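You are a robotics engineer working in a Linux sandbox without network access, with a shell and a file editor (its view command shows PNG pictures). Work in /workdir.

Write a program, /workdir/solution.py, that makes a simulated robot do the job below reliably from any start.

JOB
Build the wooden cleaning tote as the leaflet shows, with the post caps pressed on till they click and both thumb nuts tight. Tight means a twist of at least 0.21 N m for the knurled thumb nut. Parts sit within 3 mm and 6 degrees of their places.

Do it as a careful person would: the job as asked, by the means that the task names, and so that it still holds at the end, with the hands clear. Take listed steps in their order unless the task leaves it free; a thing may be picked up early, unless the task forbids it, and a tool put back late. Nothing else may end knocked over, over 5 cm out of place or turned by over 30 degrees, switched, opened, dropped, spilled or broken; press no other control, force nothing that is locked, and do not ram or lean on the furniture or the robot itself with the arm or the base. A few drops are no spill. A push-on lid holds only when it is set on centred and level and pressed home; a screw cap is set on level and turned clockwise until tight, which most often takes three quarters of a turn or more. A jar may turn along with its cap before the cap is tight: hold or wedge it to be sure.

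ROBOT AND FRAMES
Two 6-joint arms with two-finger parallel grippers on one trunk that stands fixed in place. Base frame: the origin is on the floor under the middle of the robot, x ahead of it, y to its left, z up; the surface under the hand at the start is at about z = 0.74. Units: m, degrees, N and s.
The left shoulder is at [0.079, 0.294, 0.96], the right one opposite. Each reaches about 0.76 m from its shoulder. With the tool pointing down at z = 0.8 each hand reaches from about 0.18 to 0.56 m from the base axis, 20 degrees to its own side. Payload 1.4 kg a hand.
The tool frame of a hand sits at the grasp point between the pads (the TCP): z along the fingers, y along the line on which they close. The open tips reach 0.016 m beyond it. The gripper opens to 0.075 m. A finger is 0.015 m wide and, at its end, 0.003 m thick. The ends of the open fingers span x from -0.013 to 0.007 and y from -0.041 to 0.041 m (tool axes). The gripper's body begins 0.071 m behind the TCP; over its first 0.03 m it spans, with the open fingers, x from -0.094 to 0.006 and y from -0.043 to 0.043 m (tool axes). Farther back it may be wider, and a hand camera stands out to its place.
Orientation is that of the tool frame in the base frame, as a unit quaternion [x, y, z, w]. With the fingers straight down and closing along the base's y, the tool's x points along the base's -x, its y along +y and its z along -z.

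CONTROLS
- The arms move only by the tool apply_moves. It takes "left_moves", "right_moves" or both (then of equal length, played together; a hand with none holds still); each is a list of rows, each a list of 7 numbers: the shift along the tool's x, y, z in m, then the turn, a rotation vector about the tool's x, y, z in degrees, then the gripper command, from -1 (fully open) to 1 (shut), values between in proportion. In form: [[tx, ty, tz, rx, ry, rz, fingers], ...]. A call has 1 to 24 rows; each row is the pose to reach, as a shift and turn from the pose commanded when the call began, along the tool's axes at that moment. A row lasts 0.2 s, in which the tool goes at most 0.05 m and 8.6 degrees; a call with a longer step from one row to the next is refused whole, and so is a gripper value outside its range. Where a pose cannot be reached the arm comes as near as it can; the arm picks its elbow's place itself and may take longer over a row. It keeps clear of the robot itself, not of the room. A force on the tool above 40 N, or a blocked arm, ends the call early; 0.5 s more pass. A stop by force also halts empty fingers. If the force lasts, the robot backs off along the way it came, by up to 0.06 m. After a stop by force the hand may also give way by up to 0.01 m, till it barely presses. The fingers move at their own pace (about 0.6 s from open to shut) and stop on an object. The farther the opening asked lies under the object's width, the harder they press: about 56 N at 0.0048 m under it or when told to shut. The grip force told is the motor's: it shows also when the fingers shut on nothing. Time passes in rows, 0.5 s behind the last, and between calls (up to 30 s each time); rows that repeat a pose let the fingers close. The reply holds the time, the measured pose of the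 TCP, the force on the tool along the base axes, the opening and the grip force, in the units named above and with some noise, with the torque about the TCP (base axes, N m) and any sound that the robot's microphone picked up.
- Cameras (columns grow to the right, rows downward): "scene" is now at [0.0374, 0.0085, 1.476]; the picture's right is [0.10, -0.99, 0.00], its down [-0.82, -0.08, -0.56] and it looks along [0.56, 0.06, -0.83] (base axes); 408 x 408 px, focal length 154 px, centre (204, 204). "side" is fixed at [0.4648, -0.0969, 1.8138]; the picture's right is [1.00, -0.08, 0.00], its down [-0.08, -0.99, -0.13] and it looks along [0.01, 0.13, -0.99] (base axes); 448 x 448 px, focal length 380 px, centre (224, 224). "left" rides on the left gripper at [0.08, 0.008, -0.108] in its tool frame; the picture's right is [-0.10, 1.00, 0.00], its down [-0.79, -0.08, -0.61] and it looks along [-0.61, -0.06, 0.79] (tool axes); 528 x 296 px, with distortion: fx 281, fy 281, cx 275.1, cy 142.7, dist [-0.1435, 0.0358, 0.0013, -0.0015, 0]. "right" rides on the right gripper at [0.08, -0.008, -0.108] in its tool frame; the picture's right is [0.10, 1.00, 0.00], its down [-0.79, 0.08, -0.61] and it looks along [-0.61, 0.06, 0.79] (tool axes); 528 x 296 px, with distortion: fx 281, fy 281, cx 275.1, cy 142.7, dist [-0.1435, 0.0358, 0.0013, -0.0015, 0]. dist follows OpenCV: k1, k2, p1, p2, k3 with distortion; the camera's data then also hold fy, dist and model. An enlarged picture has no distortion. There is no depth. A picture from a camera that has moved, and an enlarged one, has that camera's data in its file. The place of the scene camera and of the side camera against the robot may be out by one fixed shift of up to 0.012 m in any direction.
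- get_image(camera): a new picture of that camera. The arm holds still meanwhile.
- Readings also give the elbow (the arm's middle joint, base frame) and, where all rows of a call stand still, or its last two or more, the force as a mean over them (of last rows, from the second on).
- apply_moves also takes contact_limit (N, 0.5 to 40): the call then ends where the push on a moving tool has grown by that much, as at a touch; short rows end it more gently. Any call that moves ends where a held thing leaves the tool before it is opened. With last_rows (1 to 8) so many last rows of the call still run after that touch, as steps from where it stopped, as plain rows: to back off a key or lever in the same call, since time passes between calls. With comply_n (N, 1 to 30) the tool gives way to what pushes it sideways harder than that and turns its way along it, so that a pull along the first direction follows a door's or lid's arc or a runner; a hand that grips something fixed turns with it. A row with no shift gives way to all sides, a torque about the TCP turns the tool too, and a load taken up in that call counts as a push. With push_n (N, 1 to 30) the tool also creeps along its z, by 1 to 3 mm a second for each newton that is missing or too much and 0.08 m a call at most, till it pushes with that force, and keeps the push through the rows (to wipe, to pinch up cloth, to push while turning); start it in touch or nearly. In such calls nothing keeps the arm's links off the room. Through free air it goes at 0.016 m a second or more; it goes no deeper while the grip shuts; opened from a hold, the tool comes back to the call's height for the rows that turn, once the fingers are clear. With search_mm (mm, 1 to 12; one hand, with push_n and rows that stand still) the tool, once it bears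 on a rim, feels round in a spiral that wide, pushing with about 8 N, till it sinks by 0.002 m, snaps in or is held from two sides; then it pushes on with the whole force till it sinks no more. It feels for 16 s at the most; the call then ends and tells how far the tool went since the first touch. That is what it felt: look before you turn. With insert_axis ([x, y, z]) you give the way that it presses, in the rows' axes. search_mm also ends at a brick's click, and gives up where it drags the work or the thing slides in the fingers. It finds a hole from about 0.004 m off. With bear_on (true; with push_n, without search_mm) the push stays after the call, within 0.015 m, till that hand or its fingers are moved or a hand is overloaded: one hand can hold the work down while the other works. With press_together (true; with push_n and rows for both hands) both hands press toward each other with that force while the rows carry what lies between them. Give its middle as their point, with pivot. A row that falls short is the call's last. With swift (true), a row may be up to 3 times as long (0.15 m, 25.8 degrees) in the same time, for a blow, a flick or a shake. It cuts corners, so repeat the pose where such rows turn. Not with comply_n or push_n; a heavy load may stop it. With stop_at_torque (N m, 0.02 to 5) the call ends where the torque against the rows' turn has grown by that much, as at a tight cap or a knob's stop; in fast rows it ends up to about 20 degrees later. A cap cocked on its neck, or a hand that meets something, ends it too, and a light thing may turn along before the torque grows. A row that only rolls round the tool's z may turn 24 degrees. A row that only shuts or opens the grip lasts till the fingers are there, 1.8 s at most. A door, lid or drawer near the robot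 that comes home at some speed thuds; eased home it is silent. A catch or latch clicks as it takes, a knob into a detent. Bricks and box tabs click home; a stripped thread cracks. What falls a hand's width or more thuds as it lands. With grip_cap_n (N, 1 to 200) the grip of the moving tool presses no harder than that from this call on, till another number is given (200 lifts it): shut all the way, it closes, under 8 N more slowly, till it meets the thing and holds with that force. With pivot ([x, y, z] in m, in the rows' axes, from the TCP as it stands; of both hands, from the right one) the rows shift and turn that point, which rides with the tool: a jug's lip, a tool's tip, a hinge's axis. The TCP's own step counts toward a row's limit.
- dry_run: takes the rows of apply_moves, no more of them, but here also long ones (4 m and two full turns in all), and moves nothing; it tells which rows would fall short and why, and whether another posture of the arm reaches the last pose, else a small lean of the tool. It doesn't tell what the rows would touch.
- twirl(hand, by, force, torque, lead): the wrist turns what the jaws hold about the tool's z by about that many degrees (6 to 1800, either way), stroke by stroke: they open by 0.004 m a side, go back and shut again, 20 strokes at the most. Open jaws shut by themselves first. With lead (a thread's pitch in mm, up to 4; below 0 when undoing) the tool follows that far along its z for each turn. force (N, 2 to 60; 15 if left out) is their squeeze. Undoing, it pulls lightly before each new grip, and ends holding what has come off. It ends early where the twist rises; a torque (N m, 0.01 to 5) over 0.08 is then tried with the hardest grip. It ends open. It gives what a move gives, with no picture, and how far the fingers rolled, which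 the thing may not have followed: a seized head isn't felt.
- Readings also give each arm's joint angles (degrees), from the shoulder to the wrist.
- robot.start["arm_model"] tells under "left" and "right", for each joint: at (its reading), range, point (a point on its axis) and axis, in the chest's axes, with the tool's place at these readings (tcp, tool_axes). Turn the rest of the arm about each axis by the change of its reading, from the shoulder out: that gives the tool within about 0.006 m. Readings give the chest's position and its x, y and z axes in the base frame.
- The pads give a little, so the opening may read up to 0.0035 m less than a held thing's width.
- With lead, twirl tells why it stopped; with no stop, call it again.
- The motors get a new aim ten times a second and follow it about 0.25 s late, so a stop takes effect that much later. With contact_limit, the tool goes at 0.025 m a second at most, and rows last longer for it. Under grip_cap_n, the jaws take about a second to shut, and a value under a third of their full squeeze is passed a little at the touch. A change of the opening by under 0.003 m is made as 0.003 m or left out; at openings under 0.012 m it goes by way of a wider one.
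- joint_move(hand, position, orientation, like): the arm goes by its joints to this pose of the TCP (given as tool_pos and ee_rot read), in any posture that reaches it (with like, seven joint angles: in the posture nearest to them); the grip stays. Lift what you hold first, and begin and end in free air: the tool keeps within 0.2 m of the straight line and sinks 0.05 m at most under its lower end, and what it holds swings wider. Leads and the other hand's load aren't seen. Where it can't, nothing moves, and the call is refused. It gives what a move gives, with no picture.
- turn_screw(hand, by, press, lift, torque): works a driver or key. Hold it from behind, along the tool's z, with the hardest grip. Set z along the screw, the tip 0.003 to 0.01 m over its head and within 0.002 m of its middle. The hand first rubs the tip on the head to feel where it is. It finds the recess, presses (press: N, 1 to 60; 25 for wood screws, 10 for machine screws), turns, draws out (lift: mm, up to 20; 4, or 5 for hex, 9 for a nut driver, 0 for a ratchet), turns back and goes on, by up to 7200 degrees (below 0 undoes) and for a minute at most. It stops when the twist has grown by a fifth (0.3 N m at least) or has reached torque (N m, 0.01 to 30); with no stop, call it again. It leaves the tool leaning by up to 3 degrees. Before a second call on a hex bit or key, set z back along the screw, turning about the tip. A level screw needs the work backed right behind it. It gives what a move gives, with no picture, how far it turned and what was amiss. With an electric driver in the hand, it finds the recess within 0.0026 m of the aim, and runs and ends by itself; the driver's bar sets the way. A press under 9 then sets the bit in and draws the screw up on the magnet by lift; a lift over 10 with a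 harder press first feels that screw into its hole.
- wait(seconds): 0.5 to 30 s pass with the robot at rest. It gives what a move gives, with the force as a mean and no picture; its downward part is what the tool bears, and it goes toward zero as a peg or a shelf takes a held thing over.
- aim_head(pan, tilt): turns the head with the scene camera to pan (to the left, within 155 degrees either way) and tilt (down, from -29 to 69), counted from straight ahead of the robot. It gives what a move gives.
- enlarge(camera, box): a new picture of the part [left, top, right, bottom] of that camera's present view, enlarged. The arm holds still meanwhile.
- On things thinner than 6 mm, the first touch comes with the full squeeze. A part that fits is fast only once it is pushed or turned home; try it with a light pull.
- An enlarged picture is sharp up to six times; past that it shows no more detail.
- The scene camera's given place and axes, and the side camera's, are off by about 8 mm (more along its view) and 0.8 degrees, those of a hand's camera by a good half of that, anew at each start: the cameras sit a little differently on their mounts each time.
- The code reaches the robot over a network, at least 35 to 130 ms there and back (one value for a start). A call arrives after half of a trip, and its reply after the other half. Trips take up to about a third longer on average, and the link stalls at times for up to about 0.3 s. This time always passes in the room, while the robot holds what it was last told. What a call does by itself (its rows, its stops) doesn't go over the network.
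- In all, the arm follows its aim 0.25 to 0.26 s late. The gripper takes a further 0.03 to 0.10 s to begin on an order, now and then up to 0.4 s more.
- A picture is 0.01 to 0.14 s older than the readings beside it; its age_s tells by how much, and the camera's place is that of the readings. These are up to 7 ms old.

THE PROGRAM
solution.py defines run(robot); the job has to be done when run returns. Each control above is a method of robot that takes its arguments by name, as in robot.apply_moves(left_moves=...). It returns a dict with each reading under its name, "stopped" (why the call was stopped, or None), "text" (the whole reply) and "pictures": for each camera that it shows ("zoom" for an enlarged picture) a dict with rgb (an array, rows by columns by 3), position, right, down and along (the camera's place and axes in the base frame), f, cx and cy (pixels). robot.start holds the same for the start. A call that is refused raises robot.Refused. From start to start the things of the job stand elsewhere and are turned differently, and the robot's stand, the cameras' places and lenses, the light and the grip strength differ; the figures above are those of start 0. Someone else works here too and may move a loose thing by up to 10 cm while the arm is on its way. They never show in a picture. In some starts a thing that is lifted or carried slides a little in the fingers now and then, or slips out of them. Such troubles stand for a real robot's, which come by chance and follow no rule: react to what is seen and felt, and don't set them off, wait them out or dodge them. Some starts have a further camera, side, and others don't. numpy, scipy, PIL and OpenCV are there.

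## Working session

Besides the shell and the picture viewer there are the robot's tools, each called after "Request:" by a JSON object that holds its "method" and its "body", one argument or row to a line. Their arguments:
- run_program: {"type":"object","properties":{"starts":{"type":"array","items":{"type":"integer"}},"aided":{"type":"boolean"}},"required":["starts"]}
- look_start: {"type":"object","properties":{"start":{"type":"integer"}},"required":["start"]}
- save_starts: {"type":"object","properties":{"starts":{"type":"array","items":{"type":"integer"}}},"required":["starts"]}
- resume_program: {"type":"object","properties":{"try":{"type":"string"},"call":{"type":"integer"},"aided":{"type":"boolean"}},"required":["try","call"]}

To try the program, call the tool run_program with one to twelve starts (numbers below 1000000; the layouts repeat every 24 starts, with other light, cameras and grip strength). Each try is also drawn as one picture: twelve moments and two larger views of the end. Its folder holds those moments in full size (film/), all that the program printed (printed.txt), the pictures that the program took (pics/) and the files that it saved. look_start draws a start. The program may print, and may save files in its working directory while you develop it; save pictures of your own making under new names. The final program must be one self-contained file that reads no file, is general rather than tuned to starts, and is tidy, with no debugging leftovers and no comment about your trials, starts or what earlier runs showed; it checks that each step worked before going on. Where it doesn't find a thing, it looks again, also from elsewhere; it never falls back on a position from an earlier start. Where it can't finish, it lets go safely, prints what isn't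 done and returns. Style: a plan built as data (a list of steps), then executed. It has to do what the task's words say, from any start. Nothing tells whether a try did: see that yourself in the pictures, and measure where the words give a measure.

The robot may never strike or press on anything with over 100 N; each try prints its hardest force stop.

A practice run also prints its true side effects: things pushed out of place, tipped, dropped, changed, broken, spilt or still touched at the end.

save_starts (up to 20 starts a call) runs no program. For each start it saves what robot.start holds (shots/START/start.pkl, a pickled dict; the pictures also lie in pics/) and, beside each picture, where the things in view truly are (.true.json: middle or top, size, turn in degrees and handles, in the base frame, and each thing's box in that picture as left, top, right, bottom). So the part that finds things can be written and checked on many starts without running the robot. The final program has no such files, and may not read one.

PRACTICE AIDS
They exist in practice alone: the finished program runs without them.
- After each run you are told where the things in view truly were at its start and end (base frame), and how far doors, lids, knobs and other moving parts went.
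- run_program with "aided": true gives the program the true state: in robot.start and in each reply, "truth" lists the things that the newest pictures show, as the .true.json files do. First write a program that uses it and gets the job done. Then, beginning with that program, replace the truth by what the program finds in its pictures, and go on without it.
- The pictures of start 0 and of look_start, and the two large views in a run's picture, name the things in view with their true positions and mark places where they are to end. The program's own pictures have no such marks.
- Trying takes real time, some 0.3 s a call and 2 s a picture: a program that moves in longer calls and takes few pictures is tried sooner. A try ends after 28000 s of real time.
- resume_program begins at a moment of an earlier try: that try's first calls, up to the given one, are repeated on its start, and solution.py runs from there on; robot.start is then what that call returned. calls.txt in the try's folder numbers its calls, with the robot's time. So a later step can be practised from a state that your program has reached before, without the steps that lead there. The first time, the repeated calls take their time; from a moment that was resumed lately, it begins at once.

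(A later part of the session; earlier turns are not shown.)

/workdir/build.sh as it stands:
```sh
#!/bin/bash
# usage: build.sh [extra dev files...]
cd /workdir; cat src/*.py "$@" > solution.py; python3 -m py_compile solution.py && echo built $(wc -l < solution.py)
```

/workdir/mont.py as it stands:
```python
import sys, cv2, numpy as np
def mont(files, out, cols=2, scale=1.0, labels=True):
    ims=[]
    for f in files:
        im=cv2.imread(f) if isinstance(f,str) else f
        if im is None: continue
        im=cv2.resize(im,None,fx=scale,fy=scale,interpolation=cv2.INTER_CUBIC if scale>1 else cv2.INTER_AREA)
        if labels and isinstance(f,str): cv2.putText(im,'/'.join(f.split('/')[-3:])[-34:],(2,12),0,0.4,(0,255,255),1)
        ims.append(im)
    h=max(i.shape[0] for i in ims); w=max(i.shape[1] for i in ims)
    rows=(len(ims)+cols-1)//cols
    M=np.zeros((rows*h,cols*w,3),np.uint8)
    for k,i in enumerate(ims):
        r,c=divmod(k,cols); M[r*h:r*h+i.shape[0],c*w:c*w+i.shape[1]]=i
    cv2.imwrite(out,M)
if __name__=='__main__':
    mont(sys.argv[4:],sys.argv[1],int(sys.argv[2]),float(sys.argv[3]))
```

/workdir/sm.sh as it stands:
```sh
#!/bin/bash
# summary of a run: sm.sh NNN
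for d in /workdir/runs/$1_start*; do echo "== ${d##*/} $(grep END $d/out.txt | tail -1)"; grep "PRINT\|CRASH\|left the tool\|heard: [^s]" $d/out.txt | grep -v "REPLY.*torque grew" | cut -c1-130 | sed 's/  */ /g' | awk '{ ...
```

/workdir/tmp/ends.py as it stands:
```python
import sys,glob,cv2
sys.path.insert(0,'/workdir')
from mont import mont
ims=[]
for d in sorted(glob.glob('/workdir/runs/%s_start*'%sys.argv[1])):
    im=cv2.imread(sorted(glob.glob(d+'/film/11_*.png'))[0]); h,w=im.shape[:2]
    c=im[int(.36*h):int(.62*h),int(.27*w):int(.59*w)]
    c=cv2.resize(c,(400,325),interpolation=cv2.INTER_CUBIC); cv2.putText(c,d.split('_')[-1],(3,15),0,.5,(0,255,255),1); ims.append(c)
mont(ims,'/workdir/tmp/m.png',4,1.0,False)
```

```bash
cd /workdir && ./sm.sh 036 22 | cut -c1-220 | head -220; python3 tmp/ends.py 036
```

```text
== 036_start219 [1135 1733] END real 2543 cpu 183
[ 966 1436] PRINT The thumb nut 1 bears 0.45 N m. 
[1106 1699] PRINT The thumb nut 2 bears 0.44 N m. 
[1135 1733] PRINT The tote is built. 
== 036_start220 [1180 1759] END real 2469 cpu 201
[ 955 1388] PRINT The thumb nut 1 bears 0.44 N m. 
[ 971 1416] REPLY apply_moves stopped in row 7 (right hand): the held thing left the tool; the commanded pose is now the measured 
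[ 971 1416] PRINT screw on the thumb nut 2: the arm was stopped in row 7 (right hand): the held thing left the tool; the commanded
[ 976 1429] PRINT screw on the thumb nut 2: the arm is at the end of its reach 
[ 998 1451] REPLY apply_moves stopped in row 7 (right hand): the held thing left the tool; the commanded pose is now the measured 
[ 998 1451] PRINT screw on the thumb nut 2: the arm was stopped in row 7 (right hand): the held thing left the tool; the commanded
[1002 1462] PRINT screw on the thumb nut 2: something holds the hand back 
[1146 1711] PRINT The thumb nut 2 bears 0.45 N m. 
[1180 1759] PRINT The tote is built. 
== 036_start221 [1056 1706] END real 2455 cpu 201
[ 919 1446] PRINT The thumb nut 1 bears 0.45 N m. 
[1052 1698] PRINT The thumb nut 2 bears 0.43 N m. 
[1056 1706] PRINT The tote is built. 
== 036_start222 [1104 1872] END real 2700 cpu 226
[ 693 1106] PRINT press on the post cap 4: something has been moved 
[ 942 1555] PRINT The thumb nut 1 bears 0.43 N m. 
[1100 1864] PRINT The thumb nut 2 bears 0.43 N m. 
[1104 1872] PRINT The tote is built. 
== 036_start223 [1181 1854] END real 2630 cpu 211
[ 341 547] PRINT put in the yellow divider: the panel stands otherwise than was thought 
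[ 469 721] PRINT put in the white side panel 3: the panel stands otherwise than was thought 
[ 588 872] PRINT put in the blue end panel 2: the panel stands otherwise than was thought 
[ 683 1022] PRINT press on the post cap 2: something has been moved 
[ 997 1523] PRINT The thumb nut 1 bears 0.43 N m. 
[1150 1816] PRINT The thumb nut 2 bears 0.48 N m. 
[1181 1854] PRINT The tote is built. 
== 036_start225 [1026 1679] END real 2517 cpu 192
[ 844 1347] PRINT The thumb nut 1 bears 0.47 N m. 
[ 995 1642] PRINT The thumb nut 2 bears 0.43 N m. 
[1026 1679] PRINT The tote is built. 
== 036_start226 [1228 1886] END real 2631 cpu 221
[ 956 1416] PRINT The thumb nut 1 bears 0.47 N m. 
[ 996 1487] REPLY apply_moves stopped in row 7 (left hand): the held thing left the tool; the commanded pose is now the measured o
[ 996 1487] PRINT screw on the thumb nut 2: the arm was stopped in row 7 (left hand): the held thing left the tool; the commanded 
[1012 1511] PRINT screw on the thumb nut 2: the nut lies the other way round 
[1197 1850] PRINT The thumb nut 2 bears 0.46 N m. 
[1228 1886] PRINT The tote is built. 
== 036_start227 [1273 2032] END real 2900 cpu 263
[ 638 972] PRINT press on the post cap 1: something has been moved 
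[ 859 1306] PRINT lay on the handle bar: the bar does not go in 
[ 899 1360] REPLY apply_moves stopped in row 7 (right hand): the held thing left the tool; the commanded pose is now the measured 
[ 899 1360] PRINT screw on the thumb nut 1: the arm was stopped in row 7 (right hand): the held thing left the tool; the commanded
[1038 1624] PRINT The thumb nut 1 bears 0.45 N m. 
[1057 1648] REPLY apply_moves stopped in row 8 (left hand): the held thing left the tool; the commanded pose is now the measured o
[1057 1648] PRINT screw on the thumb nut 2: the arm was stopped in row 8 (left hand): the held thing left the tool; the commanded 
[1268 2022] PRINT The thumb nut 2 bears 0.43 N m. 
[1273 2032] PRINT The tote is built. 
== 036_start229 [1080 1681] END real 2449 cpu 211
[ 929 1394] PRINT The thumb nut 1 bears 0.44 N m. 
[1075 1671] PRINT The thumb nut 2 bears 0.43 N m. 
[1080 1681] PRINT The tote is built. 
== 036_start231 [1100 1754] END real 2487 cpu 211
[ 928 1442] PRINT The thumb nut 1 bears 0.45 N m. 
[1095 1744] PRINT The thumb nut 2 bears 0.47 N m. 
[1100 1754] PRINT The tote is built. 
== 036_start253 [1085 1736] END real 2522 cpu 238
[ 639 964] PRINT press on the post cap 3: something has been moved 
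[ 926 1437] PRINT The thumb nut 1 bears 0.45 N m. 
[1081 1728] PRINT The thumb nut 2 bears 0.44 N m. 
[1085 1736] PRINT The tote is built. 
== 036_start255 [1108 1739] END real 2499 cpu 208
[ 52 121] PRINT set the base within reach: the bar is not as it was seen before 
[ 936 1429] PRINT The thumb nut 1 bears 0.43 N m. 
[1103 1729] PRINT The thumb nut 2 bears 0.43 N m. 
[1108 1739] PRINT The tote is built. 
```

View /workdir/tmp/m.png

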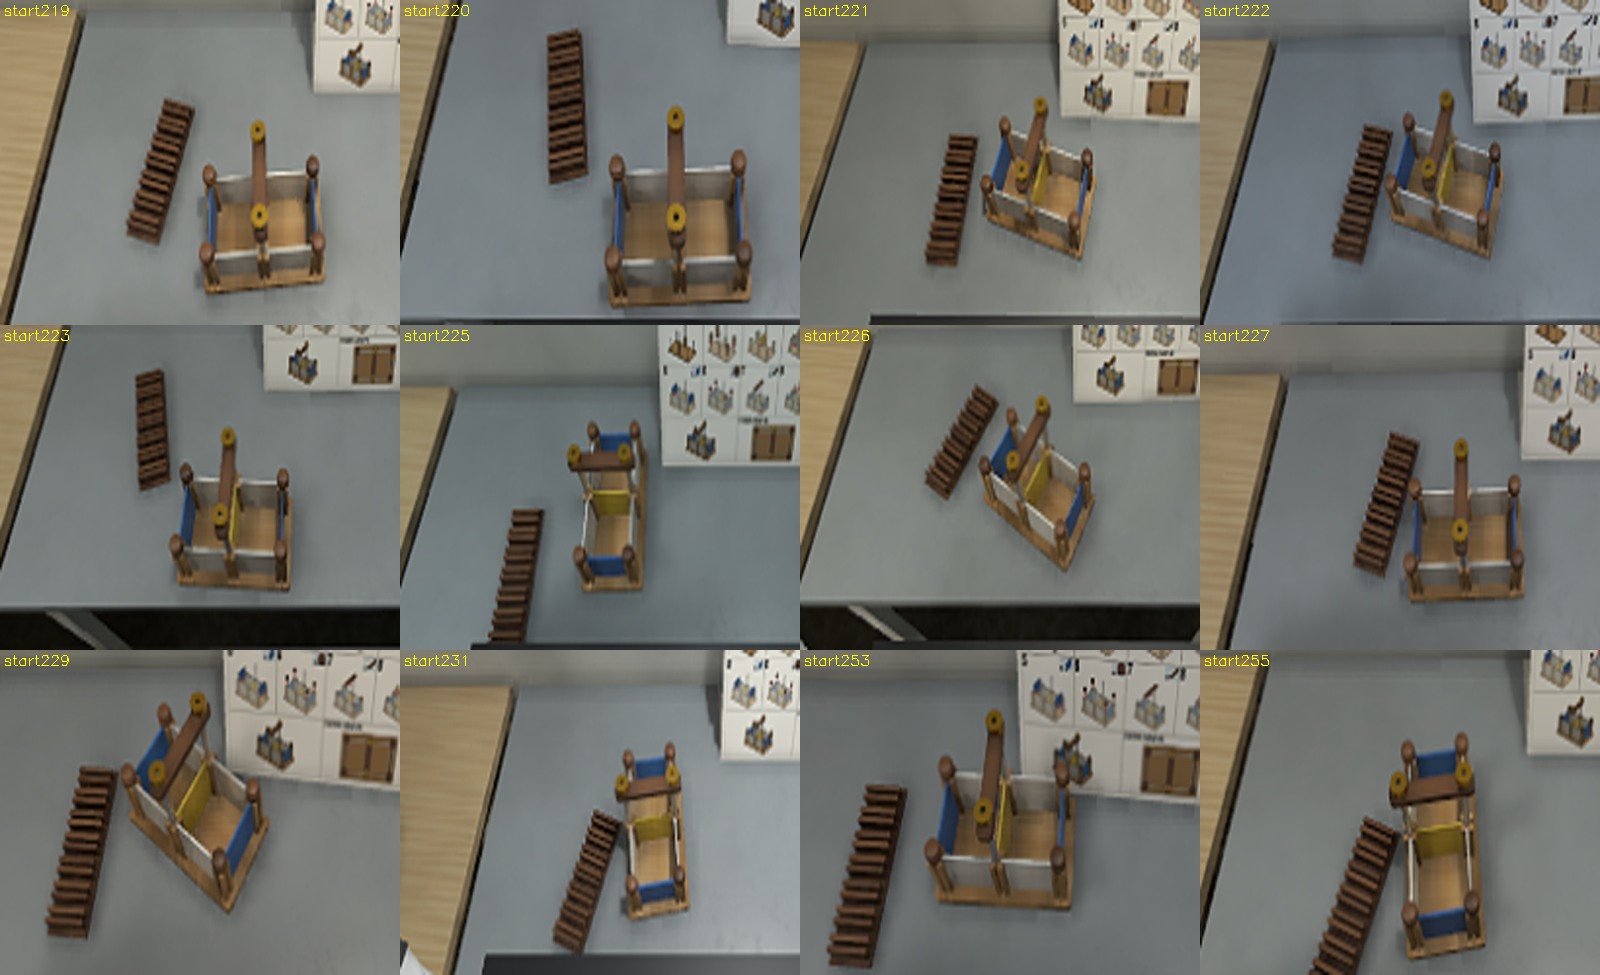

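```bash
cd /workdir && ./build.sh && wc -l solution.py && python3 -m pyflakes solution.py 2>&1 | head; grep -n -i -E "open\(|pickle|truth|debug|imwrite|trial|start [0-9]|earlier run|TODO|time\.sleep|import " solution.py | head -30; sed -n 1,140p solution.py
```

```text
built 2674
2674 solution.py
python3.13: No module named pyflakes
8:import itertools
9:from collections import Counter, namedtuple
10:from contextlib import contextmanager, suppress
12:import cv2
13:import numpy as np
14:from scipy.linalg import block_diag
15:from scipy.optimize import linear_sum_assignment
16:from scipy.spatial import ConvexHull
17:from scipy.spatial.transform import Rotation
"""Builds the wooden cleaning tote with a two-armed robot.

The cameras feed one Kalman filter that holds the arms' joint errors, the
cameras' mounts and the pose of every part; it is corrected by fitting edge
models to the pictures.  The job is a list of steps (PLAN) that run() executes.
Units are metres and radians unless a name says otherwise.
"""
import itertools
from collections import Counter, namedtuple
from contextlib import contextmanager, suppress

import cv2
import numpy as np
from scipy.linalg import block_diag
from scipy.optimize import linear_sum_assignment
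from scipy.spatial import ConvexHull
from scipy.spatial.transform import Rotation

MM = 1e-3
DEG = np.pi / 180
TABLE_Z = 0.74
UP = np.array([0.0, 0.0, 1.0])


class Trouble(Exception):
    """An attempt did not work out; the step may be tried again."""


class Blocked(Trouble):
    """The arm was stopped by the force on it."""


class OutOfReach(Trouble):
    """The arm went as far as it can, and no harm is done."""


class Misjudged(Trouble):
    """A closer look calls for a new plan; nothing has been touched."""


class DeadEnd(Trouble):
    """Nothing is left to try but what has failed before; the suspects may lie otherwise than is thought."""

    def __init__(self, message, suspects=()):
        super().__init__(message)
        self.suspects = suspects


class Unclear(Trouble):
    """A part is in the fingers, but the picture does not show how."""


# ---------------------------------------------------------------- geometry

def pose(p=(0, 0, 0), rot=None):
    T = np.eye(4)
    T[:3, 3] = p
    if rot is not None:
        T[:3, :3] = rot
    return T


def shift(x=0.0, y=0.0, z=0.0):
    """A translation; arrays give a stack of them."""
    p = np.stack(np.broadcast_arrays(x, y, z), -1)
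    T = np.tile(np.eye(4), p.shape[:-1] + (1, 1))
    T[..., :3, 3] = p
    return T


def turn(axis, angle):
    """A rotation about the x, y or z axis; an array gives a stack of them."""
    i, j = {"x": (1, 2), "y": (2, 0), "z": (0, 1)}[axis]
    T = np.tile(np.eye(4), np.shape(angle) + (1, 1))
    T[..., i, i] = T[..., j, j] = np.cos(angle)
    T[..., j, i] = np.sin(angle)
    T[..., i, j] = -np.sin(angle)
    return T


def inverse(T):
    out = np.zeros_like(T)
    out[..., :3, :3] = np.swapaxes(T[..., :3, :3], -1, -2)
    out[..., :3, 3] = -(out[..., :3, :3] @ T[..., :3, 3:])[..., 0]
    out[..., 3, 3] = 1
    return out


def apply(T, points):
    return points @ np.swapaxes(T[..., :3, :3], -1, -2) + (T[:3, 3] if T.ndim == 2 else T[..., None, :3, 3])


def from_twist(v):
    """The pose for a shift and a rotation vector."""
    return pose(v[:3], Rotation.from_rotvec(v[3:]).as_matrix())


def to_twist(T):
    return np.r_[T[:3, 3], Rotation.from_matrix(T[:3, :3]).as_rotvec()]


def between(A, B, share):
    return A @ from_twist(to_twist(inverse(A) @ B) * share)


def raised(T, height):
    return shift(z=height) @ T


def adjoint(T):
    """Carries a small twist from the axes of T into those of its parent."""
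    A = np.zeros((6, 6))
    A[:3, :3] = A[3:, 3:] = T[:3, :3]
    A[:3, 3:] = np.cross(T[:3, 3], T[:3, :3].T).T
    return A


def heading(T):
    return np.arctan2(T[..., 1, 0], T[..., 0, 0])


def planar(T):
    """The place and the heading of a pose, without its height and its tilt."""
    return shift(T[0, 3], T[1, 3]) @ turn("z", heading(T))


def wrap(angle, period=2 * np.pi):
    return (angle + period / 2) % period - period / 2


def norm(v):
    return np.linalg.norm(v, axis=-1)


def spread(mm, deg):
    """The covariance of a pose from its deviations along and about x, y and z."""
    return np.diag(np.r_[np.broadcast_to(mm, 3) * MM, np.broadcast_to(deg, 3) * DEG] ** 2)


# -------------------------------------------------------------- kinematics
```

```bash
cd /workdir && cat src/80_plan.py
```

```text
# -------------------------------------------------------------------- plan

def place(x, y, z, yaw=0):
    return shift(x * MM, y * MM, z * MM) @ turn("z", yaw * DEG)


BETWEEN_PILLARS = [[place(0, y, 0, yaw), place(0, 0, 0, yaw)] for y in (-45, 45) for yaw in (-25, 25)]
BESIDE_STUDS = [[place(0, y, 0)] for y in (-45, 45)]
POSTS = [Seat(f"corner post {k + 1}", "post", None, place(x, y, 50)) for k, (x, y) in enumerate(CORNERS)]
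DIVIDER = Seat("yellow divider", "panel", "yellow", place(0, 0, 52, 90), BETWEEN_PILLARS)
SIDE_PANELS = [Seat(f"white side panel {k + 1}", "panel", "white", place(x / 2, y, 52),
                    [[place(x / 8, 0, 4), place(0, 0, 10)]]) for k, (x, y) in enumerate(CORNERS)]
END_PANELS = [Seat(f"blue end panel {k + 1}", "panel", "blue", place(x, 0, 52, 90)) for k, x in enumerate((110, -110))]
CAPS = [Seat(f"post cap {k + 1}", "cap", None, place(x, y, 101)) for k, (x, y) in enumerate(CORNERS)]
BAR = Seat("handle bar", "bar", None, place(0, 0, 172, 90), BESIDE_STUDS)
NUTS = [Seat(f"thumb nut {k + 1}", "nut", None, place(x, y, 188)) for k, (x, y) in enumerate(MIDDLES)]
SEATS = [*POSTS, DIVIDER, *SIDE_PANELS, *END_PANELS, *CAPS, BAR, *NUTS]

Step = namedtuple("Step", "name skill arguments")
PLAN = [
    Step("survey the table", Job.survey, ()),
    Step("calibrate the arms", Job.calibrate, ()),
    Step("look for hidden parts", Job.look_around, ()),
    Step("draw the rack within reach", Job.draw_rack_near, ()),
    Step("set the base within reach", Job.bring_base, (SEATS,)),
    *[Step("put in the " + seat.name, Job.install, (seat,)) for seat in POSTS],
    Step("lay out the parts that the tote would hem in", Job.lay_out, (SEATS,)),
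    *[Step("put in the " + seat.name, Job.install, (seat,)) for seat in [DIVIDER, *SIDE_PANELS, *END_PANELS]],
    *[Step("press on the " + seat.name, Job.install, (seat,)) for seat in CAPS],
    Step("lay on the " + BAR.name, Job.install, (BAR,)),
    *[Step("screw on the " + seat.name, Job.tighten, (seat,)) for seat in NUTS],
    Step("put the rack back", Job.put_rack_back, ()),
    Step("take the hands clear", Job.use, (None,)),
]
RETREAT = [
    Step("lift the hands", Job.back_off, ()),
    Step("put away the held part", Job.empty_hand, ()),
    Step("set down the held part", Job.empty_hand, (None, False)),
    Step("open the hands", Job.open_hands, ()),
    Step("take the hands clear", Job.use, (None,)),
]
ATTEMPTS = 16


def attempt(job, step, attempts):
    """Tries a step until it has worked, recovering from each trouble; a second stop by force ends it."""
    troubles = []
    job.planner.setbacks.clear()
    while len(troubles) < attempts and sum(isinstance(trouble, Blocked) for trouble in troubles) < 2:
        try:
            if troubles and not isinstance(troubles[-1], Misjudged):
                job.recover(troubles[-1])
            step.skill(job, *step.arguments)
            return True
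        except Exception as trouble:
            print(f"{step.name}: {trouble}")
            troubles.append(trouble)
    return False


def run(robot):
    job = Job(robot)
    for index, step in enumerate(PLAN):
        if not attempt(job, step, ATTEMPTS):
            for way_out in RETREAT:
                attempt(job, way_out, 2)
            print("Not done:", "; ".join(step.name for step in PLAN[index:]))
            return
    print("The tote is built.")
```

```bash
cd /workdir && cp solution.py tmp/solution_037.py && rm -rf tmp/src_v10 && cp -r src tmp/src_v10 && md5sum solution.py
```

```text
cd36d00fac7e0b79ed6b9097176bb988  solution.py
```

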